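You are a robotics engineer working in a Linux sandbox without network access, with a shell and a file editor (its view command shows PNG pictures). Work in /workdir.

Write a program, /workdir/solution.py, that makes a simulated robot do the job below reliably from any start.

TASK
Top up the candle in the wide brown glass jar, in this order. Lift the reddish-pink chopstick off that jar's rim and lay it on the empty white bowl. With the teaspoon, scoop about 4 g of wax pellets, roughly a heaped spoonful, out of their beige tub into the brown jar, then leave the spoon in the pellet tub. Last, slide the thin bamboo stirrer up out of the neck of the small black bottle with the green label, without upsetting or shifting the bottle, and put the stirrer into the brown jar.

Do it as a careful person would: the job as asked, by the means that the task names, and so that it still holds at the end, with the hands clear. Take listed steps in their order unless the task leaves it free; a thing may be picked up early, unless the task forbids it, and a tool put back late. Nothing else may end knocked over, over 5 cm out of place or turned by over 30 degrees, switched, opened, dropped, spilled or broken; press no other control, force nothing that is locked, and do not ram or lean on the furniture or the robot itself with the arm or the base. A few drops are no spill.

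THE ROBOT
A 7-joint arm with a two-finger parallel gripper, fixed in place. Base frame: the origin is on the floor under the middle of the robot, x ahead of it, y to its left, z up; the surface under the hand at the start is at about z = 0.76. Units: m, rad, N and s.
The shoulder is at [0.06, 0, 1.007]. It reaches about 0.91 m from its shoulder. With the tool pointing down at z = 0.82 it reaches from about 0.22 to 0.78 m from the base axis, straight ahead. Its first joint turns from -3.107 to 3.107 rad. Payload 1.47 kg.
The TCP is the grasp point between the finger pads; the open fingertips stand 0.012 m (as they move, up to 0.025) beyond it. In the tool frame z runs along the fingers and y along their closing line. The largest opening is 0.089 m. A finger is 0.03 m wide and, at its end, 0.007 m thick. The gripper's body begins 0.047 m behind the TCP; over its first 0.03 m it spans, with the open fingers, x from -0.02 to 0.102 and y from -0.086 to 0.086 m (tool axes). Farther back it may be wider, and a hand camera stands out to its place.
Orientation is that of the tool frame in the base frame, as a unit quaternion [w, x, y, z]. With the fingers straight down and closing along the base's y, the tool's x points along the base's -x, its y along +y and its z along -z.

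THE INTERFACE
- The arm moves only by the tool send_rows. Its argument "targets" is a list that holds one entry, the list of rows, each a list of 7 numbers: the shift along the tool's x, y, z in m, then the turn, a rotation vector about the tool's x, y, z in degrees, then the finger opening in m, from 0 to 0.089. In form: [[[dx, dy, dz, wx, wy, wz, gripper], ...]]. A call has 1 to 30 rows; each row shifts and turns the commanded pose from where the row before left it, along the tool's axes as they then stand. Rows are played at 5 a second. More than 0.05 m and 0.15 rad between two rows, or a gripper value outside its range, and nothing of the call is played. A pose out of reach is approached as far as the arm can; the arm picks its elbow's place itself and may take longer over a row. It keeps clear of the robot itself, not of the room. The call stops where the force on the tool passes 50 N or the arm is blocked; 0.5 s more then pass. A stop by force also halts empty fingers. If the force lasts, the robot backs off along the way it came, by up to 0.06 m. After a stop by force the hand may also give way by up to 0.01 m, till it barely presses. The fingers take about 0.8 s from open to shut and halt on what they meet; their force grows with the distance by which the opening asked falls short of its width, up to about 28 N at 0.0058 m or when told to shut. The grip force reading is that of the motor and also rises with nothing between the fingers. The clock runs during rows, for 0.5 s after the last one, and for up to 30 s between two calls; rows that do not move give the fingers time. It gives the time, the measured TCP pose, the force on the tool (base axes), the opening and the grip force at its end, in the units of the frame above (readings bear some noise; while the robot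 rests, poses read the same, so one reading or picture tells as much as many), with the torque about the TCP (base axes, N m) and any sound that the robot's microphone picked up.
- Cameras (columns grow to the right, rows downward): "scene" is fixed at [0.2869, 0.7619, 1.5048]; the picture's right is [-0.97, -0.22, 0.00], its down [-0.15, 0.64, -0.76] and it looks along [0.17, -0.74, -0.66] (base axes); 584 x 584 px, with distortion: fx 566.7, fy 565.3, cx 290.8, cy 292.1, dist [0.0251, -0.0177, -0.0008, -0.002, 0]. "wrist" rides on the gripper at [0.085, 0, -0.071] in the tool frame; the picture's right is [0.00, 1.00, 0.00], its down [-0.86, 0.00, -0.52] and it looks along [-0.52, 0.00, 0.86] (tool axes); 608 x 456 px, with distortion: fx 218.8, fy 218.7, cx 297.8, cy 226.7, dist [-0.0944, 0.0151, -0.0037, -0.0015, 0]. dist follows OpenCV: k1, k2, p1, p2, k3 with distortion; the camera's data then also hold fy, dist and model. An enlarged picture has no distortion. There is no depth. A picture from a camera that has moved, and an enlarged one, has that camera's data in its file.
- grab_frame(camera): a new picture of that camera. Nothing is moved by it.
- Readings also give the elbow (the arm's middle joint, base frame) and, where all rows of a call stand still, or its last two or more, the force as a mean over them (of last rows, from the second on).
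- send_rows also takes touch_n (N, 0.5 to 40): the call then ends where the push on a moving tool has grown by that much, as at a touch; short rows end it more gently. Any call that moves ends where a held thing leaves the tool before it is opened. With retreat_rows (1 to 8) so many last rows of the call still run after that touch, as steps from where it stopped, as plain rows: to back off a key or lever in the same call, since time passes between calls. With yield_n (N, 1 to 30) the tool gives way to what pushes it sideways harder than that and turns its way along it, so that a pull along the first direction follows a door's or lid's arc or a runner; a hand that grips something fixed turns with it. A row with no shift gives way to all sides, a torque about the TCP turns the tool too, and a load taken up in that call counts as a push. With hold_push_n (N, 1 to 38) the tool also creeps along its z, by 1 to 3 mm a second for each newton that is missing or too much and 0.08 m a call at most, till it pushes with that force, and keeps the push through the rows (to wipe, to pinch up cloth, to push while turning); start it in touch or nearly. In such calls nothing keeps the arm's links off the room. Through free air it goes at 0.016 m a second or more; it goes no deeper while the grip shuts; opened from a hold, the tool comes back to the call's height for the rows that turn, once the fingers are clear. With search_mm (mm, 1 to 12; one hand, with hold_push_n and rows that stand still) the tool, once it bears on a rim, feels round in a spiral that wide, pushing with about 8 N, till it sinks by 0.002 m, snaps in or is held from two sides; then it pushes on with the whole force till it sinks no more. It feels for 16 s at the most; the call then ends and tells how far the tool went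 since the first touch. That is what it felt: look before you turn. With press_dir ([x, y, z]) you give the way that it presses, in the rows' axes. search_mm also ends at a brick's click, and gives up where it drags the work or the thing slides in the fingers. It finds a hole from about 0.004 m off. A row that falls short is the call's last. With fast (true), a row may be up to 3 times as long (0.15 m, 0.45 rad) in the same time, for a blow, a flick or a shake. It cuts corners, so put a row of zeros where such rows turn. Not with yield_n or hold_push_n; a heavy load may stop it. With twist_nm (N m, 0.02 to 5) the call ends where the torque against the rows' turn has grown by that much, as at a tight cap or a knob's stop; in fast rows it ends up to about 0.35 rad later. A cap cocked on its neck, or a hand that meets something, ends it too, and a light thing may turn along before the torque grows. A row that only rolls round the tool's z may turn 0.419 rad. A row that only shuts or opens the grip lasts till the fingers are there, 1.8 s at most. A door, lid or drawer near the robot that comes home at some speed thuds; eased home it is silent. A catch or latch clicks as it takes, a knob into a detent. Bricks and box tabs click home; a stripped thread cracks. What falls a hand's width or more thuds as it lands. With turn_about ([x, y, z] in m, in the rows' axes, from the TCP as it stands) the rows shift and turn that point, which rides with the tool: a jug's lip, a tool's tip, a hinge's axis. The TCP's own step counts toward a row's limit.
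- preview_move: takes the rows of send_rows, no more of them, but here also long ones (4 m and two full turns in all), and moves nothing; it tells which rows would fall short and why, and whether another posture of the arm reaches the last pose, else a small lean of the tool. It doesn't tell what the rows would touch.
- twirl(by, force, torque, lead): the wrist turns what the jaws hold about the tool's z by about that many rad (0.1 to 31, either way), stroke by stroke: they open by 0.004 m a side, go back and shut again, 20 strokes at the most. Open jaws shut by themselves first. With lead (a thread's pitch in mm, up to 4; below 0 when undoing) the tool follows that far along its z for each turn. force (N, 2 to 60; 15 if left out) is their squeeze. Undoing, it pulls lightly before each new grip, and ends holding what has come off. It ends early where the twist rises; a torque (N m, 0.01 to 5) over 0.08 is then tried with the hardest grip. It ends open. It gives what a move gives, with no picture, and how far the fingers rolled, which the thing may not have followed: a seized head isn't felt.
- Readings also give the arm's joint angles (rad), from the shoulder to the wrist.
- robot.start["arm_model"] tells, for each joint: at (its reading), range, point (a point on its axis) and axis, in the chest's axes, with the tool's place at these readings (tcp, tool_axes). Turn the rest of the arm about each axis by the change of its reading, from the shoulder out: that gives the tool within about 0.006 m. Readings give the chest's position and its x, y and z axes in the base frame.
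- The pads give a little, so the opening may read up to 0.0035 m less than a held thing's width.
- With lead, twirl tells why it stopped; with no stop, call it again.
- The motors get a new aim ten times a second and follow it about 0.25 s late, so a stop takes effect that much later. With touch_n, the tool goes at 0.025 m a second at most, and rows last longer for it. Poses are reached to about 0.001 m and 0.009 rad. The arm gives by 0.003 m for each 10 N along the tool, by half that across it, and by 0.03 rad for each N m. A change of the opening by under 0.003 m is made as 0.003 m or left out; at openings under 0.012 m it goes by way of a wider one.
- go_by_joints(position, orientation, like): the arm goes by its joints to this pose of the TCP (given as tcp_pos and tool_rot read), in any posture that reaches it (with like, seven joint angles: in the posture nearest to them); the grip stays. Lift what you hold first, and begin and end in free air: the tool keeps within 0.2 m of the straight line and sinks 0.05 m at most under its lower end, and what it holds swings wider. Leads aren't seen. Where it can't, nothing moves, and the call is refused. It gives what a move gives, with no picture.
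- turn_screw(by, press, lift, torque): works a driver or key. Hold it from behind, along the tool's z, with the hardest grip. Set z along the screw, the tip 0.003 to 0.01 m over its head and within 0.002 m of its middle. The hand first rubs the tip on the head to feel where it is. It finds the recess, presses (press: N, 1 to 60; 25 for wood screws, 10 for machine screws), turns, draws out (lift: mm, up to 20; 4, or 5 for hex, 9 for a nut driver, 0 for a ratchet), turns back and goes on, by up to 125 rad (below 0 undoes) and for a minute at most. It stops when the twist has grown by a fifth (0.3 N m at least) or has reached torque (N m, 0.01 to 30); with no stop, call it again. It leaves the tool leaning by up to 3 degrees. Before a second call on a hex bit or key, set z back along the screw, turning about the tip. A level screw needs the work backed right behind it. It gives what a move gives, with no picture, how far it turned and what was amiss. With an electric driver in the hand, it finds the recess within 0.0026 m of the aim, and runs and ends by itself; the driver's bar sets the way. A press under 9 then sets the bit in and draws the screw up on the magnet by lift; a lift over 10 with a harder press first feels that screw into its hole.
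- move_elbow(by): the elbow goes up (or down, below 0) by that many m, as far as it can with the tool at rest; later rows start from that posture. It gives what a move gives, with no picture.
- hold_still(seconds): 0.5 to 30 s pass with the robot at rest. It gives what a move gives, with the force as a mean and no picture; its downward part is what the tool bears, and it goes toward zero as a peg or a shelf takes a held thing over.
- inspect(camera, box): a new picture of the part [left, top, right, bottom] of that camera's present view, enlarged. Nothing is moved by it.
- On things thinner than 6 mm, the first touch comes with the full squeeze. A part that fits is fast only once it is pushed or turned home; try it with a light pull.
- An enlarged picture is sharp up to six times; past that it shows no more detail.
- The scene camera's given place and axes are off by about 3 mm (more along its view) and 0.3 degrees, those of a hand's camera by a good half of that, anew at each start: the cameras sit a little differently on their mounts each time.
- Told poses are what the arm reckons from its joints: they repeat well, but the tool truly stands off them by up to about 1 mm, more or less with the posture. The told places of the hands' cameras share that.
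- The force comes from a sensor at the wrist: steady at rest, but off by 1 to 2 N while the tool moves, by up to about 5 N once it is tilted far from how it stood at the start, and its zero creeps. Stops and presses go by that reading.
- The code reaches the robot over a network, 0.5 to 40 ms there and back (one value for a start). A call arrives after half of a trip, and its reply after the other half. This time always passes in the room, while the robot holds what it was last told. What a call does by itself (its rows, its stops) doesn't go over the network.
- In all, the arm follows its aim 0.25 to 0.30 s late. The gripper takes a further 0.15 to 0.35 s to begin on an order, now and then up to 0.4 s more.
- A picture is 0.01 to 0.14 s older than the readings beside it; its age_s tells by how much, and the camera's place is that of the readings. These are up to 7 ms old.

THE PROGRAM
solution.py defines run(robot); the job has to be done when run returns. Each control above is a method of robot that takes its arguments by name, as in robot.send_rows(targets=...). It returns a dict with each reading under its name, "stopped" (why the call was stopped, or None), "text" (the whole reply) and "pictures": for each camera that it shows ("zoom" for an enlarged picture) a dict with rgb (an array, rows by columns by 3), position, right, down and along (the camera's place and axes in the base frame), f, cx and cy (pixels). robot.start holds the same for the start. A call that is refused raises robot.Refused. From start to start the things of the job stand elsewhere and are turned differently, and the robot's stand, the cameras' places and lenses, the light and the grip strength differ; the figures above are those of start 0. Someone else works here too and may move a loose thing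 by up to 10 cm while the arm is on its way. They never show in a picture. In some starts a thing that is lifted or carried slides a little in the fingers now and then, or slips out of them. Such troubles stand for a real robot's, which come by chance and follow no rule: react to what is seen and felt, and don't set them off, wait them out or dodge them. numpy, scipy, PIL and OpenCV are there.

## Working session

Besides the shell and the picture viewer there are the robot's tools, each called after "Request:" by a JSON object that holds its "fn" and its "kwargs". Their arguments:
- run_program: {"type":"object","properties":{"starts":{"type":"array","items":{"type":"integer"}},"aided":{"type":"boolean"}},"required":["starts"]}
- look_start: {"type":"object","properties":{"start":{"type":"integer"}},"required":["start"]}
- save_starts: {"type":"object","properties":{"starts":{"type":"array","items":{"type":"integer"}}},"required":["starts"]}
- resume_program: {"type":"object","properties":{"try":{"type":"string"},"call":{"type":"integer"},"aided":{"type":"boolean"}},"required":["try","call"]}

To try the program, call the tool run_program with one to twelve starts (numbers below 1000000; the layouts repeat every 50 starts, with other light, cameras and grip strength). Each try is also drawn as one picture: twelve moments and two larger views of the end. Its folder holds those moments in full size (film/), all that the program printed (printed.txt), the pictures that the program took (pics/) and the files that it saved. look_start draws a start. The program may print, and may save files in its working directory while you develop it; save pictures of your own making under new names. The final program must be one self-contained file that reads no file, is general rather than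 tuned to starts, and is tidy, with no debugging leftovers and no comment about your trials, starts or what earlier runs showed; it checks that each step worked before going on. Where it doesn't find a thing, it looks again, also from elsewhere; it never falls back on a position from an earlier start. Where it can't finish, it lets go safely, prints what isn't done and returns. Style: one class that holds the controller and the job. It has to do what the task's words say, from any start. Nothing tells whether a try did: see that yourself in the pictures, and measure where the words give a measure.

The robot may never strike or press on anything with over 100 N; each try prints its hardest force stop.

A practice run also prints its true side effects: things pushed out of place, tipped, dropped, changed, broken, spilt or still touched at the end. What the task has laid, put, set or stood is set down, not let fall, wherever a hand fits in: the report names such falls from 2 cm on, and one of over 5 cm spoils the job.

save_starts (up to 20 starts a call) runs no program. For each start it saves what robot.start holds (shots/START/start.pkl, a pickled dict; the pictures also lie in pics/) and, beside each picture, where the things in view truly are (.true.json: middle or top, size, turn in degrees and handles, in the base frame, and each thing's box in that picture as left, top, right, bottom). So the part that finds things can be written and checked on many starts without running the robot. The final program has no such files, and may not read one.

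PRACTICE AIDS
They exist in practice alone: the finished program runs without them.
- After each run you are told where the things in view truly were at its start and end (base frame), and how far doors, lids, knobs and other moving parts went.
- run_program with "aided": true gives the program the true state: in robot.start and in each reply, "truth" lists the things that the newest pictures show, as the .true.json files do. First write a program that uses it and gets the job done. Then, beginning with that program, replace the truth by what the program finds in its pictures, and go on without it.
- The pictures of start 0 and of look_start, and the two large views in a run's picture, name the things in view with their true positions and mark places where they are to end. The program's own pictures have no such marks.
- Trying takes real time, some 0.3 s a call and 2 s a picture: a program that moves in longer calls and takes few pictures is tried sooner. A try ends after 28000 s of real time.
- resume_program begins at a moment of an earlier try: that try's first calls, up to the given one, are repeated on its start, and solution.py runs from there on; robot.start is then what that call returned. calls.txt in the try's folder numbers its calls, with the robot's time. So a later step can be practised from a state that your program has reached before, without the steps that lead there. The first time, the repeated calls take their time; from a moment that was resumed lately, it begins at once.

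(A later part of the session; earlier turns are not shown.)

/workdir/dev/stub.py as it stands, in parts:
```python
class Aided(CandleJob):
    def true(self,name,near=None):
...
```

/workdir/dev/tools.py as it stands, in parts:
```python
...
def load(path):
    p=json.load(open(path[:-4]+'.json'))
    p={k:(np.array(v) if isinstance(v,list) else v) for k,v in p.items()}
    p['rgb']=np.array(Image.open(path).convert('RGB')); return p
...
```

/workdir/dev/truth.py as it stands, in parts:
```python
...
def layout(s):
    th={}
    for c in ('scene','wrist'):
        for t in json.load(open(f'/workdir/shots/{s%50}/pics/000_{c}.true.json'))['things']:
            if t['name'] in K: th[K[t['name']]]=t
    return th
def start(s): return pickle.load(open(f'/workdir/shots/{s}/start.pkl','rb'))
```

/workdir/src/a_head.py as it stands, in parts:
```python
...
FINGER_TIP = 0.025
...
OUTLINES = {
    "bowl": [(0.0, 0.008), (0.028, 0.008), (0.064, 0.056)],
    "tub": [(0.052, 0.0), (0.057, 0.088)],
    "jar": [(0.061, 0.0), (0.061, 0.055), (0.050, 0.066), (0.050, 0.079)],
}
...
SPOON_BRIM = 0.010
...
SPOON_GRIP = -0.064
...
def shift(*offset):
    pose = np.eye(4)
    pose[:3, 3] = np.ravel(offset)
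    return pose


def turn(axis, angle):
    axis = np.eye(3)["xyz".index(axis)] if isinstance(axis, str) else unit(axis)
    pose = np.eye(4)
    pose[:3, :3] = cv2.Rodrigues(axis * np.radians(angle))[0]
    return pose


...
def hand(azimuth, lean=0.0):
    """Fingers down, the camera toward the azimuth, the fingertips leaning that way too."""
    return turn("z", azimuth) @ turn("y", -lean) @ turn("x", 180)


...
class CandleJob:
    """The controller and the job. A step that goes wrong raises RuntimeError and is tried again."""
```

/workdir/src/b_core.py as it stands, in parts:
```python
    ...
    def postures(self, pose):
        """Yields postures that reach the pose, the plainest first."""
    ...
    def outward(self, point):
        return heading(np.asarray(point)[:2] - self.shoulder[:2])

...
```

```bash
cd /workdir; cat src/b_core.py; cat src/c_see.py
```

```text
    def __init__(self, robot):
        self.robot = robot
        self.reading = robot.start
        self.pose = self.measured_pose()
        self.grip = min(WIDE_OPEN, robot.start["opening"])
        self.load_arm(robot.start)
        self.load_cameras(robot.start)
        self.vessels = {}
        self.sticks = {}
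        self.spoon = None
        self.bottle = None
        self.held = None
        self.hold = None
        self.poured = False

    # ---------------------------------------------------------------- the arm's model

    def load_arm(self, start):
        model = start["arm_model"]
        chest = shift(start["chest position"])
        chest[:3, :3] = np.transpose(start["chest axes"])
        self.joint_zero = np.array(model["at"])
        self.joint_range = np.array(model["range"])
        self.joint_points = apply(chest, model["point"])
        self.joint_axes = unit(model["axis"]) @ chest[:3, :3].T
        self.joint_cross = np.cross(np.eye(3), self.joint_axes[:, None])
        self.tool_zero = chest @ shift(model["tcp"])
        self.tool_zero[:3, :3] = Rotation.from_matrix(
            chest[:3, :3] @ np.transpose(model["tool_axes"])).as_matrix()
        self.shoulder = self.joint_points[1]

    def forward(self, joints):
        """The tool's pose and the Jacobian at these joint angles."""
        angles = (joints - self.joint_zero)[:, None, None]
        cross = self.joint_cross
        turns = np.eye(3) + np.sin(angles) * cross + (1 - np.cos(angles)) * (cross @ cross)
        link, points, axes = np.eye(4), np.empty((7, 3)), np.empty((7, 3))
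        for k in range(7):
            points[k] = link[:3, :3] @ self.joint_points[k] + link[:3, 3]
            axes[k] = link[:3, :3] @ self.joint_axes[k]
            link[:3, :3] = link[:3, :3] @ turns[k]
            link[:3, 3] = points[k] - link[:3, :3] @ self.joint_points[k]
        pose = link @ self.tool_zero
        return pose, np.vstack([np.cross(axes, pose[:3, 3] - points).T, 0.3 * axes.T])

    def solve(self, pose, joints, relax=0.0):
        """Joint angles near these that reach the pose with some reserve, or None."""
        low, high = self.joint_range.T
        for count in range(45 if relax else 15):
            now, jacobian = self.forward(joints)
            twist = cv2.Rodrigues(pose[:3, :3] @ now[:3, :3].T)[0].ravel()
            error = np.r_[pose[:3, 3] - now[:3, 3], 0.3 * twist]
            inverted = jacobian.T @ np.linalg.inv(jacobian @ jacobian.T + 2e-4 * np.eye(6))
            wish = 1.2 * (np.maximum(low + 0.3 - joints, 0) - np.maximum(joints - high + 0.3, 0))
            wish[2] -= relax * joints[2]
            change = inverted @ error + (wish - inverted @ jacobian @ wish) * (count < 35)
            if np.linalg.norm(error) < 1e-3 and (not relax or np.abs(change).max() < 3e-3):
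                return joints if joints[3] > 0.65 else None
            change *= min(1.0, 0.4 / np.abs(change).max())
            joints = np.clip(joints + change, low + 0.04, high - 0.04)
        return None

    def postures(self, pose):
        """Yields postures that reach the pose, the plainest first."""
        outward = self.outward(pose[:3, 3])
        roll = np.radians((outward - heading(pose[:3, 1]) + 90) % 360 - 180)
        outward = np.radians(outward)
        seeds = [(0.0, 0.0, roll)]
        seeds += [(side, 0.0, roll) for side in (0.9, -0.9)]
        seeds += [(side, -2.0 * side, roll + 2.0 * side) for side in (1.2, -1.2)]
        for swivel, forearm, wrist in seeds:
            wrist = np.clip((wrist + np.pi) % (2 * np.pi) - np.pi, -2.8, 2.8)
            seed = np.array([outward - 0.7 * swivel, 0.3, swivel, 1.6, forearm, 1.0, wrist])
            joints = self.solve(pose, seed, relax=0.02 if swivel else 0.3)
            if joints is not None:
                yield joints

    def follow(self, joints, poses):
        """The posture after going through the poses, or None if the arm can't."""
        for pose in subdivide([self.forward(joints)[0]] + list(poses), 0.05, 15):
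            joints = self.solve(pose, joints)
            if joints is None:
                return None
        return joints

    def reachable(self, poses):
        """Whether the arm can go through the poses from its plainest posture at the first."""
        joints = next(self.postures(poses[0]), None)
        return joints is not None and self.follow(joints, poses[1:]) is not None

    def outward(self, point):
        return heading(np.asarray(point)[:2] - self.shoulder[:2])

    # ---------------------------------------------------------------- keeping clear

    @staticmethod
    def hand_points(opening):
        """Points on the fingers, their links, the gripper's body, the camera and the wrist."""
        half = opening / 2
        slices = [  # z, the values of x, the values of y (mirrored)
            (0.025, (-0.016, 0, 0.016), (half, half + 0.007)),
            (0.012, (-0.016, 0, 0.016), (half, half + 0.014)),
            (-0.005, (-0.016, 0.016), (half, half + 0.015)),
            (-0.022, (-0.016, 0.016), (half, half + 0.017)),
            (-0.036, (-0.012, 0.012), (half + 0.015, half + 0.031)),
            (-0.050, (-0.008, 0.008), (half + 0.044,)),
            (-0.050, (-0.021, 0.021), (0, 0.025, 0.05)),
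            (-0.066, (-0.008, 0.008), (half + 0.053,)),
            (-0.085, (-0.027, 0.027), (0.025, 0.053)),
            (-0.085, (-0.066, -0.04), (0.016,)),
            (-0.130, (-0.066,), (0.016,)),
            (-0.064, (0.097,), (0.014,)), (-0.077, (0.074,), (0.014,)),
            (-0.087, (0.112,), (0.014,)), (-0.100, (0.06, 0.09), (0.014,)),
            (-0.130, (-0.036, 0.036), (0, 0.05)),
            (-0.190, (-0.042, 0, 0.042), (0, 0.055)),
            (-0.260, (-0.05, 0, 0.05), (0, 0.05))]
        return np.array([(x, side * y, z) for z, xs, ys in slices
                         for x, y, side in product(xs, ys, (1, -1))])

    @staticmethod
    def distance_to_outline(points, centre, outline):
        local = np.c_[np.linalg.norm(points[:, :2] - centre[:2], axis=1), points[:, 2] - TABLE]
        nearest = np.inf
        for first, second in zip(np.array(outline), np.array(outline)[1:]):
            edge = second - first
            share = np.clip((local - first) @ edge / (edge @ edge), 0, 1)
            nearest = min(nearest, np.linalg.norm(local - first - share[:, None] * edge, axis=1).min())
        return nearest

    def clearance(self, poses, shape, spare=()):
        """The least distance from a shape, taken through the poses, to the known things."""
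        path = [poses[0]] + subdivide(poses, 0.012, 8)
        points = np.vstack([apply(pose, shape) for pose in path])
        solids = [(centre, OUTLINES[name]) for name, centre in self.vessels.items() if name not in spare]
        if "jar" in self.vessels and "wick" not in spare:
            solids.append((self.vessels["jar"], WICK))
        if self.bottle is not None and "bottle" not in spare:
            solids.append((self.bottle, BOTTLE))
        room = [self.distance_to_outline(points, centre, outline) for centre, outline in solids]
        if "table" not in spare:
            room.append(points[:, 2].min() - TABLE)
        for name, stick in self.sticks.items():
            if name not in spare and name != self.held:
                local = apply(inverse(stick), points)
                local[:, 0] -= np.clip(local[:, 0], 0, STICKS[name][0])
                room.append(np.linalg.norm(local, axis=1).min() - STICKS[name][1])
        return min(room, default=np.inf)

    @staticmethod
    def shape_of(name):
        if name == "spoon":
            return np.vstack([SPOON_HANDLE, SPOON_BOWL, SPOON_BOWL * (1, -1, 1), (0, 0, -SPOON_BRIM)])
        return np.outer(np.linspace(0, STICKS[name][0], 30), (1, 0, 0))

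    def raised(self, pose):
        """The pose, lifted until the hand and what it holds are above everything on the table."""
        shape = self.hand_points(self.grip)
        if self.held:
            shape = np.vstack([shape, apply(inverse(self.hold), self.shape_of(self.held))])
        return shift(UP * max(0.0, FREE_AIR - apply(pose, shape)[:, 2].min())) @ pose

    # ---------------------------------------------------------------- moving

    def measured_pose(self):
        pose = shift(self.reading["tcp_pos"])
        pose[:3, :3] = Rotation.from_quat(np.roll(self.reading["tool_rot"], -1)).as_matrix()
        return pose

    def joints(self):
        return np.array(self.reading["joint angles"])

    def rows(self, poses):
        rows = []
        for first, second in zip([self.pose] + poses, poses):
            step = inverse(first) @ second
            twist = Rotation.from_matrix(step[:3, :3]).as_rotvec(degrees=True)
            rows.append([*step[:3, 3].tolist(), *twist.tolist(), float(self.grip)])
        return rows

    def arrive(self, reading, goal):
        """Takes in a move's reading; tells whether the tool got to its goal."""
        self.reading = reading
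        measured = self.measured_pose()
        distance, angle = gap(measured, goal)
        there = not reading["stopped"] and distance < 0.004 and angle < 1.5
        self.pose = blend(goal, measured, 0.5) if there else measured
        if self.held and reading["opening"] < 0.0015:
            name, self.held = self.held, None
            raise RuntimeError(f"the {name} slipped out of the fingers")
        return there

    def move(self, poses, step=0.03, angle=7.0, touch=None):
        """Goes through the poses. With touch (N), tells whether a touch ended the move."""
        path = subdivide([self.pose] + list(poses), step, angle)
        options = {"touch_n": touch} if touch else {}
        for begin in range(0, len(path), 30):
            part = path[begin:begin + 30]
            reading = self.robot.send_rows(targets=[self.rows(part)], **options)
            if not self.arrive(reading, part[-1]):
                if touch and reading["stopped"]:
                    return True
                if reading["stopped"] or gap(self.pose, part[-1])[0] > 0.012:
                    raise RuntimeError(reading["stopped"] or "the arm fell short")
        return False

    def creep(self, poses, step=0.005):
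        """Goes slowly through the poses, where nothing is meant to be touched hard."""
        if self.move(poses, step, 3.0, touch=4.0):
            raise RuntimeError("the hand met something on its way")

    def can_move(self, poses):
        """Asks the robot whether it can go through the poses from where it is."""
        reply = self.robot.preview_move(targets=[self.rows(list(poses))])
        return not str(reply.get("would fall short", "")).startswith("row")

    def travel(self, pose, then=()):
        """Goes by free air to the pose, in a posture from which the poses after it can be reached."""
        above = self.raised(pose)
        if gap(self.pose, self.raised(self.pose))[0] > 0.005:
            self.move([self.raised(self.pose)])
        for joints in self.postures(above):
            if self.follow(joints, [pose, *then]) is None:
                continue
            orientation = np.roll(Rotation.from_matrix(above[:3, :3]).as_quat(), 1)
            try:
                reading = self.robot.go_by_joints(
                    position=above[:3, 3].tolist(), orientation=orientation.tolist(), like=joints.tolist())
            except self.robot.Refused:
                continue
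            if not self.arrive(reading, above) and reading["stopped"]:
                raise RuntimeError(reading["stopped"])
            if not then or self.can_move([pose, *then]):
                if gap(self.pose, pose)[0] > 0.002:
                    self.move([pose])
                return True
        return False

        self.grip = opening
        self.arrive(self.robot.send_rows(targets=[self.rows([self.pose] * 2)]), self.pose)
        return self.reading["opening"]

    def take(self, name, hold):
        """Shuts the fingers on a thing; hold is the tool's pose in that thing's frame."""
        if not 0.003 < self.set_grip(0.0) < 0.012:
            self.set_grip(AJAR)
            raise RuntimeError(f"the fingers missed the {name}")
        self.held, self.hold = name, hold

    def release(self):
        self.held = None
        self.set_grip(0.018)

    def load_cameras(self, start):
        pass

    def view_of(self, point, height):
        """Brings the hand camera straight over a point."""
        outward = self.outward(point)
        options = sorted(product(range(-150, 151, 30), (28, 12)), key=lambda o: abs(o[0]) - o[1])
        for change, lean in options:
            pose = shift(point + UP * height) @ hand(outward + change, lean) @ shift(-0.085, 0, 0.071)
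            joints = next(self.postures(pose), None)
            if joints is not None and joints[3] < 2.85 and self.travel(pose):
                return
        raise RuntimeError("there is no place to look from")
```

```bash
cd /workdir; cat src/d_job.py
```

```text
    # ---------------------------------------------------------------- sticks

    def stick_grasps(self, name, holds, spare=()):
        """Yields the holds that the hand can come in to, with the pose to come from."""
        stick = self.sticks[name]
        for hold in holds:
            grasp = stick @ hold
            ready = grasp @ shift(0, 0, -0.06)
            room = self.clearance([ready, grasp], self.hand_points(AJAR), (name, "table", *spare))
            lowest = apply(grasp, self.hand_points(AJAR))[:, 2].min()
            if room > 0.006 and lowest > TABLE - 0.0005 and self.reachable([self.raised(ready), ready, grasp]):
                yield hold, ready

    def pick_stick(self, name, hold, ready, way_out):
        self.set_grip(AJAR)
        grasp = self.sticks[name] @ hold
        if not self.travel(ready, [grasp, *way_out]):
            raise RuntimeError(f"no posture reaches the {name}")
        self.confirm(name)
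        self.creep([grasp @ shift(0, 0, -0.025)])
        self.confirm(name)
        self.creep([grasp], 0.003)
        self.take(name, hold)
        self.move(way_out[:-1], 0.004, 1.0)
        self.move(way_out[-1:], 0.015)
        self.check_hold()

    def chopstick_places(self, hold):
        """Yields ways of laying the chopstick across the bowl, as the tool's poses."""
        bowl = self.vessels["bowl"]
        middle = np.clip(hold[0, 3] - 0.085, 0.088, 0.127)
        rest = shift(*bowl, RIM["bowl"] + STICKS["chopstick"][1])
        options = []
        for azimuth, spin in product(range(0, 360, 15), range(-75, 76, 15)):
            stick = rest @ turn("z", azimuth) @ shift(-middle, 0, 0) @ turn("x", spin)
            pose = stick @ hold
            tilt = gap(pose, hand(heading(pose[:3, 0])))[1]
            if tilt < 50:
                options.append((tilt + 0.25 * gap(pose, self.pose)[1], len(options), stick))
        for _, _, stick in sorted(options):
            pose, over = stick @ hold, shift(UP * 0.07)
            if (self.clearance([stick], self.shape_of("chopstick"), ("bowl", "chopstick")) > 0.03
                    and self.clearance([over @ pose, pose], self.hand_points(0.018), ("chopstick",)) > 0.004
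                    and self.reachable([over @ pose, pose])):
                yield pose

    def pick_chopstick(self):
        stick = self.sticks["chopstick"]
        spots = (0.178, 0.19, 0.037) if stick[2, 3] > TABLE + 0.02 else (0.178, 0.037, 0.16, 0.055)
        options = sorted(product(spots, (0, 15, -15, 30, -30, 42, -42), (0, 15, 30), (0, 1)),
                         key=lambda o: abs(o[1]) + 1.2 * o[2] + 25 * spots.index(o[0]) + 100 * o[3])
        holds = []
        for spot, spin, lean, away in options:
            depth = np.clip(TABLE + FINGER_TIP - apply(stick, (spot, 0, 0))[2], 0.015, 0.022)
            holds.append(shift(spot, 0, 0) @ turn("x", spin)
                         @ hand(180 * ((spot > 0.1) != away), lean) @ shift(0, 0, -depth))
        for hold, ready in self.stick_grasps("chopstick", holds):
            if next(self.chopstick_places(hold), None) is not None:
                grasp = stick @ hold
                lift = max(0.03, TABLE + 0.135 - stick[2, 3])
                if self.reachable([grasp, shift(UP * lift) @ grasp]):
                    way_out = [shift(UP * height) @ grasp for height in (0.012, lift)]
                    return self.pick_stick("chopstick", hold, ready, way_out)
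        raise RuntimeError("the chopstick can't be reached")

    def carry(self, options):
        """Takes what is held to the first of these lists of poses that the arm can go through."""
        for poses in options:
            level = shift(UP * max(0.0, self.pose[2, 3] - poses[0][2, 3])) @ poses[0]
            if self.follow(self.joints(), [level, *poses]) is not None and self.can_move([level, *poses]):
                self.move([level, poses[0]], 0.02, 5.0)
                return poses
            if self.travel(poses[0], poses[1:]):
                return poses
        raise RuntimeError(f"there is no way to take the {self.held} there")

    def lay_chopstick(self):
        for _ in range(5):
            poses = self.carry([shift(UP * 0.07) @ pose, pose] for pose in self.chopstick_places(self.hold))
            if self.has_slid() or self.has_moved("bowl"):
                continue
            self.creep([shift(UP * 0.015) @ poses[-1]])
            if self.has_slid() or self.has_moved("bowl"):
                self.move(poses[:1])
                continue
            self.move([shift(UP * -0.0015) @ poses[-1]], 0.0015, touch=0.8)
            self.sticks["chopstick"] = self.pose @ inverse(self.hold)
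            self.release()
            self.move([self.pose @ shift(0, 0, -0.03)], 0.006)
            return
        raise RuntimeError("the chopstick couldn't be lined up with the bowl")

    def chopstick_on_bowl(self):
        ends = apply(self.sticks["chopstick"], self.shape_of("chopstick")[[0, -1]])
        bowl = apply(inverse(self.sticks["chopstick"]), (*self.vessels["bowl"], RIM["bowl"]))
        return abs(bowl[1]) < 0.04 and 0.055 < bowl[0] < 0.16 and np.abs(ends[:, 2] - RIM["bowl"]).max() < 0.015

    def move_chopstick(self):
        if not self.held:
            for name in ("bowl", "jar", "chopstick"):
                self.find(name)
            if self.chopstick_on_bowl():
                return
            self.pick_chopstick()
        self.lay_chopstick()
        self.find("bowl")
        self.find("chopstick")
        if not self.chopstick_on_bowl():
            raise RuntimeError("the chopstick doesn't lie on the bowl")

    # ---------------------------------------------------------------- the spoon

    def pick_spoon(self):
        self.set_grip(AJAR)
        for lean in (5, 0, 10, 15, -5):
            heel = 0.016 * np.sin(np.radians(abs(lean)))
            hold = shift(SPOON_GRIP, 0, heel - SPOON_BRIM) @ hand(0, lean) @ shift(0, 0, -FINGER_TIP)
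            grasp = self.spoon @ hold
            ready = shift(UP * 0.07) @ grasp
            if (self.clearance([ready, grasp], self.hand_points(AJAR), ("table",)) > 0.004
                    and self.travel(ready, [grasp])):
                break
        else:
            raise RuntimeError("the spoon can't be reached")
        self.confirm("spoon")
        self.creep([shift(UP * 0.012) @ self.spoon @ hold])
        self.confirm("spoon")
        grasp = self.spoon @ hold
        self.move([shift(UP * 0.006) @ grasp], 0.004)
        if not self.move([shift(UP * -0.006) @ grasp], 0.0015, touch=2.0):
            raise RuntimeError("the fingers didn't find the table")
        self.move([shift(UP * 0.0005) @ self.pose])
        self.take("spoon", shift(UP * 0.0005) @ hold)
        self.move([shift(UP * 0.01) @ self.pose], 0.004)
        self.move([shift(UP * 0.11) @ self.pose], 0.02)
        self.check_hold()

    def in_tub(self, azimuth, stations):
        """The spoon's poses at stations (forward of the tub's middle, over its rim, pitch)."""
        tub = shift(*self.vessels["tub"], RIM["tub"]) @ turn("z", azimuth)
        return [tub @ shift(ahead, 0, height) @ turn("y", pitch) for ahead, height, pitch in stations]

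    def over_jar(self, azimuth, swing, side):
        """The spoon's poses for tipping it out over the jar's middle, clear above the wick."""
        middle = shift(*self.vessels["jar"], TABLE + WICK[-1][1] + 0.019)
        stations = ((0, 0, 0), (0.1, 25, 0), (0.4, 45, 20), (0.75, 55, 50), (1, 58, 80))
        return [middle @ turn("z", azimuth + share * swing) @ turn("y", pitch) @ turn("x", side * roll)
                @ shift(-0.008, 0, 0) for share, pitch, roll in stations]

    def holding(self, poses):
        return [pose @ self.hold for pose in poses]

    def spoon_routes(self):
        """Yields (azimuth in the tub, way of tipping) that suit the arm, the easiest first."""
        outward = self.outward(self.vessels["jar"])
        tips = [(outward - side * off, -side * swing, side)
                for off, swing, side in product((0, 25, 50, 75), (0, 30, 60), (1, -1))]
        options = sorted(product(tips, (0, 25, -25, 50, -50, 80, -80, 110, -110, 140, -140)),
                         key=lambda o: abs(o[1]) + abs(o[0][1]) + 1.5 * abs(abs(o[0][0] + o[0][1] - outward) - 55))
        shape, good = self.hand_points(0.008), {}
        for tip, change in options:
            azimuth = tip[0] + change
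            pour, scoop = self.holding(self.over_jar(*tip)), self.holding(self.in_tub(azimuth, SCOOP))
            if tip not in good:
                good[tip] = self.clearance(pour, shape) > 0.012 and self.reachable(pour)
            if good[tip] and self.clearance(scoop, shape, ("tub",)) > 0.012 and self.reachable(scoop + pour):
                yield azimuth, tip

    def move_spoon(self, poses, step, angle):
        self.move(self.holding(subdivide([self.pose @ inverse(self.hold)] + poses, step, angle)))

    def glide(self, goal):
        """Takes the spoon to a pose, starting and stopping softly."""
        start = self.pose @ inverse(self.hold)
        distance, angle = gap(start, goal)
        shares = np.linspace(0, 1, int(np.clip(max(distance / 0.008, angle / 2.5), 6, 30)) + 1)[1:]
        self.move(self.holding([blend(start, goal, s * s * (3 - 2 * s)) for s in shares]), 0.045, 8.4)

    def scoop(self):
        """Fills the spoon; returns the way of tipping it that the arm can reach from here."""
        for _ in range(6):
            for azimuth, tip in self.spoon_routes():
                route = self.holding(self.in_tub(azimuth, SCOOP) + self.over_jar(*tip))
                if self.travel(route[0], route[1:]):
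                    break
            else:
                raise RuntimeError("there is no way from the tub to the jar")
            if self.has_slid() or self.has_moved("tub"):
                continue
            stations = self.in_tub(azimuth, SCOOP)
            self.move_spoon(stations[1:2], 0.012, 5.0)
            self.move_spoon(stations[2:], 0.004, 2.5)
            if self.spoon_load() > 0.5:
                return tip
        raise RuntimeError("the spoon didn't fill")

    def pour(self, tip):
        for _ in range(5):
            self.glide(self.over_jar(*tip)[0])
            if not (self.has_slid() or self.has_moved("jar")):
                break
        stations = self.over_jar(*tip)
        self.move_spoon(stations[1:], 0.01, 3.0)
        self.poured = True
        self.robot.hold_still(seconds=1.0)
        self.move_spoon(stations[-2::-1], 0.02, 7.0)
        if self.spoon_load() > 0.3:
            raise RuntimeError("the pellets stayed in the spoon")

    def add_pellets(self):
        if not self.held:
            for name in ("jar", "tub", "spoon"):
                self.find(name)
            self.pick_spoon()
        self.pour(self.scoop())

    def leave_spoon(self):
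        now = heading((self.pose @ inverse(self.hold))[:3, 0])
        for _ in range(5):
            routes = (self.holding(self.in_tub(now + change, REST))
                      for change in sorted(range(-165, 181, 15), key=abs))
            poses = self.carry(route for route in routes if self.reachable(route)
                               and self.clearance(route, self.hand_points(0.018), ("tub",)) > 0.01)
            if self.has_slid() or self.has_moved("tub"):
                continue
            self.move(poses[1:2], 0.012, 5.0)
            self.move(poses[2:], 0.003, 2.0, touch=2.0)
            self.release()
            self.move([self.pose @ shift(0, 0, -0.06)], 0.008)
            self.find("tub")
            return
        raise RuntimeError("the spoon couldn't be lined up with the tub")

    # ---------------------------------------------------------------- the stirrer

    def stirrer_places(self, hold):
        """Yields ways of standing the stirrer in the jar, beside the wick and leaning toward the rim."""
        jar = shift(*self.vessels["jar"], TABLE + 0.006)
        outward = self.outward(self.vessels["jar"])
        options = []
        for rise, azimuth, side, spin in product((48, 53, 58), range(0, 360, 20), (1, -1), range(0, 360, 20)):
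            stick = (jar @ turn("z", azimuth) @ shift(-0.042, side * 0.016, 0)
                     @ turn("y", -rise) @ turn("x", spin))
            axes = (stick @ hold)[:3, :3]
            wish = (turn("z", outward) @ hand(0, 40))[:3, :3]
            if axes[2, 2] < -0.3 and axes[2, 0] > -0.2:
                options.append((2.0 * rise + gap(stick @ hold, turn("z", outward) @ hand(0, 40))[1],
                                len(options), stick))
        for _, _, stick in sorted(options):
            above = shift(UP * 0.025) @ stick @ shift(0.10, 0, 0)
            poses = [above @ hold, stick @ shift(0.10, 0, 0) @ hold, stick @ hold]
            if (self.clearance(poses, self.hand_points(0.018), ("stirrer",)) > 0.007
                    and self.reachable(poses)):
                yield poses

    def pick_stirrer(self):
        """Grips the stirrer a little more upright than it leans, which frees it from the neck."""
        leaning = self.sticks["stirrer"]
        direction = leaning[:3, 0]
        stick = along(leaning[:3, 3], unit(direction + 0.25 * (UP - direction)))
        wish = turn("z", self.outward(stick[:3, 3])) @ hand(0, 35)
        holds = [shift(0.132, 0, 0) @ turn("x", spin) @ hand(0, -lean) @ shift(0, 0, -0.012)
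                 for spin, lean in product(range(0, 360, 10), (55, 45, 35, 25))]
        holds = sorted(holds, key=lambda hold: gap(stick @ hold, wish)[1])[:60]
        shown = inverse(leaning) @ stick
        for hold, ready in self.stick_grasps("stirrer", [shown @ hold for hold in holds]):
            grasp = leaning @ hold
            out = shift(stick[:3, 0] * 0.07) @ grasp
            way_out = [out, shift(UP * 0.06) @ out]
            if self.reachable([grasp, *way_out]) and next(self.stirrer_places(inverse(shown) @ hold), None):
                self.pick_stick("stirrer", hold, ready, way_out)
                return
        raise RuntimeError("the stirrer can't be reached")

    def put_stirrer(self):
        for _ in range(5):
            poses = self.carry(self.stirrer_places(self.hold))
            if self.has_slid() or self.has_moved("jar"):
                continue
            self.creep(poses[1:2])
            self.move(poses[2:], 0.004, touch=1.0)
            self.sticks["stirrer"] = self.pose @ inverse(self.hold)
            self.release()
            self.robot.hold_still(seconds=0.5)
            self.move([self.pose @ shift(0, 0, -0.05)], 0.006)
            return
        raise RuntimeError("the stirrer couldn't be lined up with the jar")

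    def move_stirrer(self):
        if not self.held:
            self.find("jar")
            self.find("stirrer")
            self.pick_stirrer()
        self.put_stirrer()
        self.find("jar")

    # ---------------------------------------------------------------- the job

    def back_off(self):
        if not self.held:
            self.set_grip(AJAR)
        self.move([self.pose @ shift(0, 0, -0.05)], 0.01)

    def run(self):
        steps = [("lay the chopstick on the bowl", self.move_chopstick),
                 ("spoon the pellets into the jar", self.add_pellets),
                 ("leave the spoon in the tub", self.leave_spoon),
                 ("put the stirrer into the jar", self.move_stirrer)]
        for index, (task, step) in enumerate(steps):
            for _ in range(4):
                try:
                    step()
                    break
                except (RuntimeError, self.robot.Refused) as trouble:
                    print(f"Trying to {task}: {trouble}.")
                    self.back_off()
            else:
                print("Not done: " + "; ".join(task for task, _ in steps[index:]) + ".")
                return
        print("The job is done.")
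```

```bash
cd /workdir; cat dev/aided.py dev/stub.py dev/build.sh dev/fake.py dev/truth.py dev/tools.py dev/mont.py
```

```text
import json, time
NAMES={'amber candle jar':'jar','bamboo stirrer':'stirrer','oil bottle':'bottle','rosewood chopstick':'chopstick','teaspoon':'spoon','wax pellet tub':'tub','weighing bowl':'bowl'}
class Spy:
    """logs calls and truth"""
    def __init__(s,robot):
        s.r=robot; s.start=robot.start; s.Refused=robot.Refused; s.truth={}; s.log=open('log.jsonl','w'); s.n=0; s.tag=''; s.job=None; s.note('start',robot.start)
    def note(s,what,rep):
        for t in rep.get('truth') or []:
            if t['name'] in NAMES:
                n=NAMES[t['name']]; old=s.truth.get(n); s.truth[n]=t
                held=s.job.held if s.job else None
                if old and n!=held and np.linalg.norm(np.subtract(old['centre'],t['centre']))>0.004:
                    print(f"   [{s.n}] MOVED {n} {old['centre']} {old['yaw']} -> {t['centre']} {t['yaw']} tilt {t['tilt']} tcp {rep.get('tcp_pos')}")
        pics={k:{a:(b.tolist() if hasattr(b,'tolist') else b) for a,b in p.items() if a!='rgb'} for k,p in (rep.get('pictures') or {}).items()}
        s.log.write(json.dumps(dict(n=s.n,what=what,tag=s.tag,held=s.job.held if s.job else None,truth=s.truth,pics=pics,**{k:rep.get(k) for k in ('time_s','tcp_pos','tool_rot','opening','stopped','joint angles','contact_force')}))+'\n'); s.log.flush()
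        for k,p in (rep.get('pictures') or {}).items():
            if what!='start': cv2.imwrite(f'v{s.n:03d}_{k}.png',p['rgb'][...,::-1])
    def __getattr__(s,a):
        def f(**kw):
            s.n+=1
            try: rep=getattr(s.r,a)(**kw)
            except s.r.Refused as e:
                print(f'   [{s.n}] {a} refused: {e}'); raise
            if rep.get('stopped') and 'as was asked' not in rep['stopped']: print(f'   [{s.n}] stopped: {rep["stopped"][:90]}')
            if a=='preview_move' and 'would fall short' in rep: print(f'   [{s.n}] preview: {rep["text"][:200]}')
            s.note(a,rep); return rep
        return f
class Aided(CandleJob):
    def true(self,name,near=None):
        t=self.robot.truth[name]; c=np.array(t['centre'])
        if name in OUTLINES or name=='bottle': return c[:2]
        if name=='spoon': return shift(c[0],c[1],TABLE+SPOON_BRIM)@turn('z',t['yaw'])@shift(0.047,0,0)
        L=STICKS[name][0]; best=None
        for s in (1,-1):
            d=turn('z',t['yaw'])[:3,:3]@np.array([np.cos(np.radians(t['tilt'])),0,s*np.sin(np.radians(t['tilt']))])
            if name=='stirrer':
                d=d*np.sign(d[2]); st=along(c-d*L/2,d)
                cost=np.linalg.norm(apply(st,(0.057,0,0))[:2]-self.true('bottle')) if near is None else -d@near[:3,0]
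                if near is None: cost=-(d[:2]@(c[:2]-self.true('bottle')))
            else:
                st=along(c-d*L/2,d); cost=0 if near is None else -d@near[:3,0]
            if best is None or cost<best[0]: best=(cost,st)
        return best[1]
    def snap(self,tag):
        self.robot.tag=tag; self.robot.grab_frame(camera='wrist'); self.robot.tag=''
    def store(self,name):
        v=self.true(name)
        if name in OUTLINES: self.vessels[name]=v
        elif name=='spoon': self.spoon=v
        else: self.sticks[name]=v
        if name=='stirrer': self.bottle=self.true('bottle')
    def find(self,name):
        if name not in self.robot.truth: self.robot.grab_frame(camera='scene')
        if name!='chopstick':
            c=np.array(self.robot.truth[name]['centre']); c[2]=TABLE
            if name=='stirrer': c[:2]-=unit(c[:2]-self.shoulder[:2])*0.12
            self.view_of(c,0.345); self.snap('find '+name)
        self.store(name)
    def confirm(self,name):
        self.snap('confirm '+name)
        old=self.spoon if name=='spoon' else self.sticks[name]
        if gap(old,self.true(name))[0]>0.004: raise RuntimeError(f'the {name} was moved')
    def has_moved(self,name):
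        old=self.vessels[name]; self.store(name)
        return np.linalg.norm(old-self.vessels[name])>0.003
    def check_hold(self): self.has_slid()
    def has_slid(self):
        self.snap('hold '+self.held)
        t=self.robot.truth[self.held]; P=self.measured_pose()
        mid={'spoon':(-0.047,0,-0.003)}.get(self.held) or (STICKS[self.held][0]/2,0,0)
        want=apply(inverse(self.hold),mid); got=apply(inverse(P),t['centre'])
        tilt=abs(np.degrees(np.arcsin((P@inverse(self.hold))[2,0])))
        print(f"   [{self.robot.n}] hold {self.held}: off {np.round((got-want)*1000,1)} tilt {t['tilt']} vs {tilt:.0f} op {self.reading['opening']}")
        return False
    def spoon_load(self):
        self.robot.tag='load'; self.robot.inspect(camera='wrist',box=[218,20,378,180]); self.robot.tag=''
        return 0.0 if self.poured else 1.0
def run(robot):
    spy=Spy(robot); job=Aided(spy); spy.job=job
    job.run(); print('cpu',time.process_time())
#!/bin/bash
cd /workdir; cat src/a_head.py src/b_core.py src/c_see.py src/d_job.py "$@" > solution.py; python3 -m py_compile solution.py
# offline dry run of the planners with a kinematic fake robot
import sys,time,io,contextlib,os
sys.path.insert(0,'/workdir/dev'); from truth import *
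src=''.join(open('/workdir/'+f).read() for f in ('src/a_head.py','src/b_core.py','src/c_see.py','src/d_job.py'))
exec(src)
def dry(s):
    st=start(s); L=layout(s); j=CandleJob(type('R',(),{'start':st})())
    j.vessels={k:np.array(L[k]['centre'][:2]) for k in OUTLINES}; j.bottle=np.array(L['bottle']['centre'][:2])
    t=L['chopstick']; d=turn('z',t['yaw'])[:3,0]; j.sticks['chopstick']=along(t['centre']-d*0.1075,d)
    t=L['stirrer']; d=turn('z',t['yaw'])[:3,:3]@[-np.cos(np.radians(79)),0,np.sin(np.radians(79))]; j.sticks['stirrer']=along(t['centre']-d*0.075,d)
    out=[f'{s:2d}']; tilt=lambda p: round(np.degrees(np.arccos(-p[2,2])))
    def pick(name,hold,ready,way): j.hold=hold; j.pose=way[-1]; j.held=name; out.append(f'{name} s{hold[0,3]:.3f} tilt{tilt(ready)}')
    j.pick_stick=pick
    try:
        t0=time.time(); j.pick_chopstick(); p=next(j.chopstick_places(j.hold)); out.append(f'lay tilt{tilt(p)} rot{gap(p,j.pose)[1]:.0f} t{time.time()-t0:.1f}|'); j.sticks['chopstick']=p@inverse(j.hold); j.held=None
        sp=L['spoon']; j.spoon=shift(*sp['centre'][:2],0.77)@turn('z',sp['yaw'])@shift(0.047,0,0)
        j.hold=shift(SPOON_GRIP,0,0.0014-SPOON_BRIM)@hand(0,5)@shift(0,0,-FINGER_TIP); g=j.spoon@j.hold
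        qs=[q for q in j.postures(j.raised(g)) if j.follow(q,[g]) is not None]
        out.append(f"spoon n{len(qs)} clr{j.clearance([shift(UP*0.07)@g,g],j.hand_points(AJAR),('table',))*1000:.0f}")
        t0=time.time(); az,tip=next(j.spoon_routes()); o=j.outward(j.vessels['jar'])
        out.append(f"az{az-tip[0]:.0f} tip{tip[0]-o:.0f},{tip[1]},{tip[2]} t{time.time()-t0:.1f}|")
        t0=time.time(); j.pick_stirrer(); p=next(j.stirrer_places(j.hold)); out.append(f"put tilt{tilt(p[-1])} rise{np.degrees(np.arcsin((p[-1]@inverse(j.hold))[2,0])):.0f} t{time.time()-t0:.1f}")
    except (RuntimeError,StopIteration) as e: out.append('FAIL '+repr(e))
    print(*out,flush=True)
    return j
for s in map(int,sys.argv[1:]): j=dry(s)
print('scoop clr',[round(j.clearance(j.holding(j.in_tub(0,SCOOP[k:k+2])),j.hand_points(0.008),('jar','bowl'))*1000,1) for k in range(9)]) if 0 else None
import json,pickle,numpy as np
K={'amber candle jar':'jar','bamboo stirrer':'stirrer','oil bottle':'bottle','rosewood chopstick':'chopstick','teaspoon':'spoon','wax pellet tub':'tub','weighing bowl':'bowl'}
def layout(s):
    th={}
    for c in ('scene','wrist'):
        for t in json.load(open(f'/workdir/shots/{s%50}/pics/000_{c}.true.json'))['things']:
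            if t['name'] in K: th[K[t['name']]]=t
    return th
def start(s): return pickle.load(open(f'/workdir/shots/{s}/start.pkl','rb'))
import json,numpy as np,cv2,pickle,glob,os
from PIL import Image
exec(open('/workdir/dev/base.py').read())
def load(path):
    p=json.load(open(path[:-4]+'.json'))
    p={k:(np.array(v) if isinstance(v,list) else v) for k,v in p.items()}
    p['rgb']=np.array(Image.open(path).convert('RGB')); return p
def ray(pic,uv):
    uv=np.atleast_2d(np.array(uv,float))
    K=np.array([[pic['f'],0,pic['cx']],[0,pic.get('fy',pic['f']),pic['cy']],[0,0,1]])
    n=cv2.undistortPoints(uv[:,None],K,pic.get('dist',np.zeros(5)))[:,0]
    d=n[:,:1]*pic['right']+n[:,1:]*pic['down']+pic['along']
    return d/np.linalg.norm(d,axis=1,keepdims=True)
def ortho(pic,o,ex,ey,w,h,res):
    u,v=np.meshgrid(np.arange(int(w/res))*res-w/2,np.arange(int(h/res))*res-h/2)
    P=np.asarray(o)+u[...,None]*np.asarray(ex)+v[...,None]*np.asarray(ey)
    uv=project(pic,P.reshape(-1,3)).reshape(*u.shape,2).astype(np.float32)
    return cv2.remap(pic['rgb'],uv[...,0],uv[...,1],cv2.INTER_CUBIC)
def grid(im,w,h,res,step=0.01):
    im=im.copy()
    for x in np.arange(-np.floor(w/2/step),np.floor(w/2/step)+1)*step:
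        c=int(round((x+w/2)/res)); 
        if c<im.shape[1]: im[::3,c]=(0,0,255); cv2.putText(im,f'{x*1000:.0f}',(c+2,12),0,0.4,(0,0,255))
    for y in np.arange(-np.floor(h/2/step),np.floor(h/2/step)+1)*step:
        c=int(round((y+h/2)/res)); 
        if c<im.shape[0]: im[c,::3]=(0,0,255); cv2.putText(im,f'{-y*1000:.0f}',(2,c-2),0,0.4,(0,0,255))
    return im
def save(im,p): Image.fromarray(im).save(p)
import sys
from PIL import Image, ImageDraw
def mont(files,out,cols,size=None,labels=None):
    ims=[Image.open(f).convert('RGB') for f in files]
    if size: ims=[i.resize((size,int(size*i.height/i.width)),Image.LANCZOS) for i in ims]
    w=max(i.width for i in ims);h=max(i.height for i in ims)
    rows=(len(ims)+cols-1)//cols
    M=Image.new('RGB',(w*cols,h*rows))
    d=ImageDraw.Draw(M)
    for k,i in enumerate(ims):
        M.paste(i,((k%cols)*w,(k//cols)*h))
        d.text(((k%cols)*w+3,(k//cols)*h+3),labels[k] if labels else files[k][-28:],fill=(255,0,255))
    M.save(out)
if __name__=='__main__':
    mont(sys.argv[4:],sys.argv[1],int(sys.argv[2]),int(sys.argv[3]) or None)
```

```bash
cd /workdir; export OMP_NUM_THREADS=1; cat > dev/t4.py <<'E'
import sys
sys.path.insert(0,'/workdir/dev'); from truth import *
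src=''.join(open('/workdir/'+f).read() for f in ('src/a_head.py','src/b_core.py','src/c_see.py','src/d_job.py'))
exec(src)
rows=[]
for s in range(50):
    st=start(s); L=layout(s); j=CandleJob(type('R',(),{'start':st})())
    rows.append((round(np.linalg.norm(np.array(L['jar']['centre'][:2])-j.shoulder[:2]),3),s,round(j.shoulder[2],3)))
print(sorted(rows)[::-1])
print(j.joint_points.round(3), j.tool_zero.round(3), j.joint_range)
for s in (1,26):
    st=start(s); L=layout(s); j=CandleJob(type('R',(),{'start':st})())
    j.vessels={k:np.array(L[k]['centre'][:2]) for k in OUTLINES}
    j.hold=shift(SPOON_GRIP,0,0.0014-SPOON_BRIM)@hand(0,5)@shift(0,0,-FINGER_TIP)
    o=j.outward(j.vessels['jar']); mid=shift(*j.vessels['jar'],0.892)
    for pitch,roll in ((0,0),(0,20),(15,20),(25,0),(15,45),(25,45),(45,20),(30,70),(30,90),(45,85),(58,80)):
        out=[]
        for az in range(0,181,15):
            p=mid@turn('z',o-az)@turn('y',pitch)@turn('x',roll)@shift(-0.008,0,0)@j.hold
            q=next(j.postures(p),None); out.append('  - ' if q is None else f'{q[3]:.2f}')
        print(s,pitch,roll,*out)
E
python3 dev/t4.py; python3 - <<'E'
import json
for t in json.load(open('/workdir/shots/0/pics/000_scene.true.json'))['things']: print(t['name'],t['centre'],t['size'])
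E
```

```text
[(np.float64(0.751), 35, np.float64(1.007)), (np.float64(0.751), 26, np.float64(1.007)), (np.float64(0.751), 1, np.float64(1.007)), (np.float64(0.736), 25, np.float64(1.007)), (np.float64(0.736), 24, np.float64(1.007)), (np.float64(0.736), 15, np.float64(1.007)), (np.float64(0.723), 42, np.float64(1.007)), (np.float64(0.718), 17, np.float64(1.007)), (np.float64(0.704), 45, np.float64(1.007)), (np.float64(0.704), 43, np.float64(1.007)), (np.float64(0.704), 40, np.float64(1.007)), (np.float64(0.704), 38, np.float64(1.007)), (np.float64(0.704), 23, np.float64(1.007)), (np.float64(0.704), 18, np.float64(1.007)), (np.float64(0.704), 14, np.float64(1.007)), (np.float64(0.704), 13, np.float64(1.007)), (np.float64(0.704), 9, np.float64(1.007)), (np.float64(0.7), 41, np.float64(1.007)), (np.float64(0.7), 31, np.float64(1.007)), (np.float64(0.7), 27, np.float64(1.007)), (np.float64(0.697), 48, np.float64(1.007)), (np.float64(0.688), 49, np.float64(1.007)), (np.float64(0.688), 39, np.float64(1.007)), (np.float64(0.688), 33, np.float64(1.007)), (np.float64(0.688), 5, np.float64(1.007)), (np.float64(0.688), 2, np.float64(1.007)), (np.float64(0.673), 34, np.float64(1.007)), (np.float64(0.673), 29, np.float64(1.007)), (np.float64(0.673), 16, np.float64(1.007)), (np.float64(0.673), 10, np.float64(1.007)), (np.float64(0.655), 28, np.float64(1.007)), (np.float64(0.655), 12, np.float64(1.007)), (np.float64(0.655), 7, np.float64(1.007)), (np.float64(0.652), 47, np.float64(1.007)), (np.float64(0.652), 37, np.float64(1.007)), (np.float64(0.652), 19, np.float64(1.007)), (np.float64(0.634), 21, np.float64(1.007)), (np.float64(0.629), 46, np.float64(1.007)), (np.float64(0.629), 36, np.float64(1.007)), (np.float64(0.629), 32, np.float64(1.007)), (np.float64(0.629), 30, np.float64(1.007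)), (np.float64(0.629), 4, np.float64(1.007)), (np.float64(0.619), 20, np.float64(1.007)), (np.float64(0.606), 11, np.float64(1.007)), (np.float64(0.606), 6, np.float64(1.007)), (np.float64(0.606), 3, np.float64(1.007)), (np.float64(0.571), 22, np.float64(1.007)), (np.float64(0.567), 44, np.float64(1.007)), (np.float64(0.552), 0, np.float64(1.007)), (np.float64(0.551), 8, np.float64(1.007))]
[[ 0.06   0.     1.007]
 [ 0.06   0.     1.007]
 [-0.002 -0.116  1.269]
 [ 0.02  -0.075  1.292]
 [ 0.178  0.227  1.378]
 [ 0.178  0.227  1.378]
 [ 0.213  0.294  1.28 ]] [[-1.000e+00  1.000e-03 -0.000e+00  2.130e-01]
 [ 1.000e-03  1.000e+00  0.000e+00  2.940e-01]
 [ 0.000e+00  0.000e+00 -1.000e+00  1.131e+00]
 [ 0.000e+00  0.000e+00  0.000e+00  1.000e+00]] [[-3.05433  3.05433]
 [-2.02458  2.05949]
 [-3.05433  3.05433]
 [-0.05236  3.15905]
 [-3.05433  3.05433]
 [-1.65806  3.10669]
 [-3.05433  3.05433]]
1 0 0 1.21 1.18 1.09 0.92   -    -    -    -    -    -    -    -    - 
1 0 20 1.18 1.35 1.44 1.47 1.43 1.32 1.13 0.80   -    -    -    -    - 
1 15 20   -    -  0.93 1.09 1.18 1.20 1.16 1.05 0.86   -    -    -    - 
1 25 0   -    -    -    -    -    -    -    -    -    -    -    -    - 
1 15 45   -  1.04 1.38 1.57 1.66 1.68 1.71 1.55 1.39 1.12   -    -    - 
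1 25 45   -    -  1.13 1.41 1.57 1.63 1.65 1.65 1.51 1.32 0.96   -    - 
1 45 20   -    -    -    -    -  0.71 1.09 1.27 1.38 1.44 1.44 1.34 1.19
1 30 70   -  0.98 1.43 1.67 1.77 1.79 1.86 1.66 1.60 1.28 0.84   -    - 
1 30 90   -  1.29 1.63 1.94 1.71 1.81 1.81 1.67 1.45 1.08   -    -    - 
1 45 85   -  1.08 1.50 1.74 1.64 1.82 1.81 1.69 1.54 1.27 0.70   -    - 
1 58 80   -  0.66 1.29 1.60 1.75 1.76 1.84 1.82 1.62 1.44 1.10   -    - 
26 0 0 1.22 1.19 1.10 0.92   -    -    -    -    -    -    -    -    - 
26 0 20 1.18 1.35 1.44 1.47 1.43 1.32 1.13 0.81   -    -    -    -    - 
26 15 20   -    -  0.93 1.10 1.18 1.20 1.16 1.06 0.86   -    -    -    - 
26 25 0   -    -    -    -    -    -    -    -    -    -    -    -    - 
26 15 45   -  1.04 1.38 1.57 1.66 1.68 1.71 1.55 1.39 1.12   -    -    - 
26 25 45   -    -  1.13 1.42 1.57 1.63 1.65 1.65 1.51 1.33 0.96   -    - 
26 45 20   -    -    -    -    -  0.71 1.09 1.28 1.38 1.44 1.44 1.34 1.19
26 30 70   -  0.99 1.43 1.67 1.77 1.79 1.86 1.67 1.60 1.28 0.84   -    - 
26 30 90   -  1.29 1.64 1.94 1.72 1.81 1.81 1.67 1.45 1.08   -    -    - 
26 45 85   -  1.09 1.50 1.74 1.65 1.83 1.81 1.69 1.55 1.27 0.71   -    - 
26 58 80   -  0.67 1.29 1.60 1.75 1.76 1.85 1.83 1.62 1.44 1.10   -    - 
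rosewood chopstick [0.602, -0.034, 0.843] [0.215, 0.008, 0.008]
weighing bowl [0.556, -0.205, 0.788] [0.128, 0.128, 0.056]
teaspoon [0.247, 0.289, 0.767] [0.14, 0.029, 0.014]
wax pellet tub [0.419, 0.1, 0.804] [0.114, 0.114, 0.088]
amber candle jar [0.609, -0.057, 0.817] [0.124, 0.123, 0.113]
bamboo stirrer [0.762, 0.164, 0.838] [0.15, 0.005, 0.005]
oil bottle [0.763, 0.17, 0.79] [0.026, 0.026, 0.06]
```

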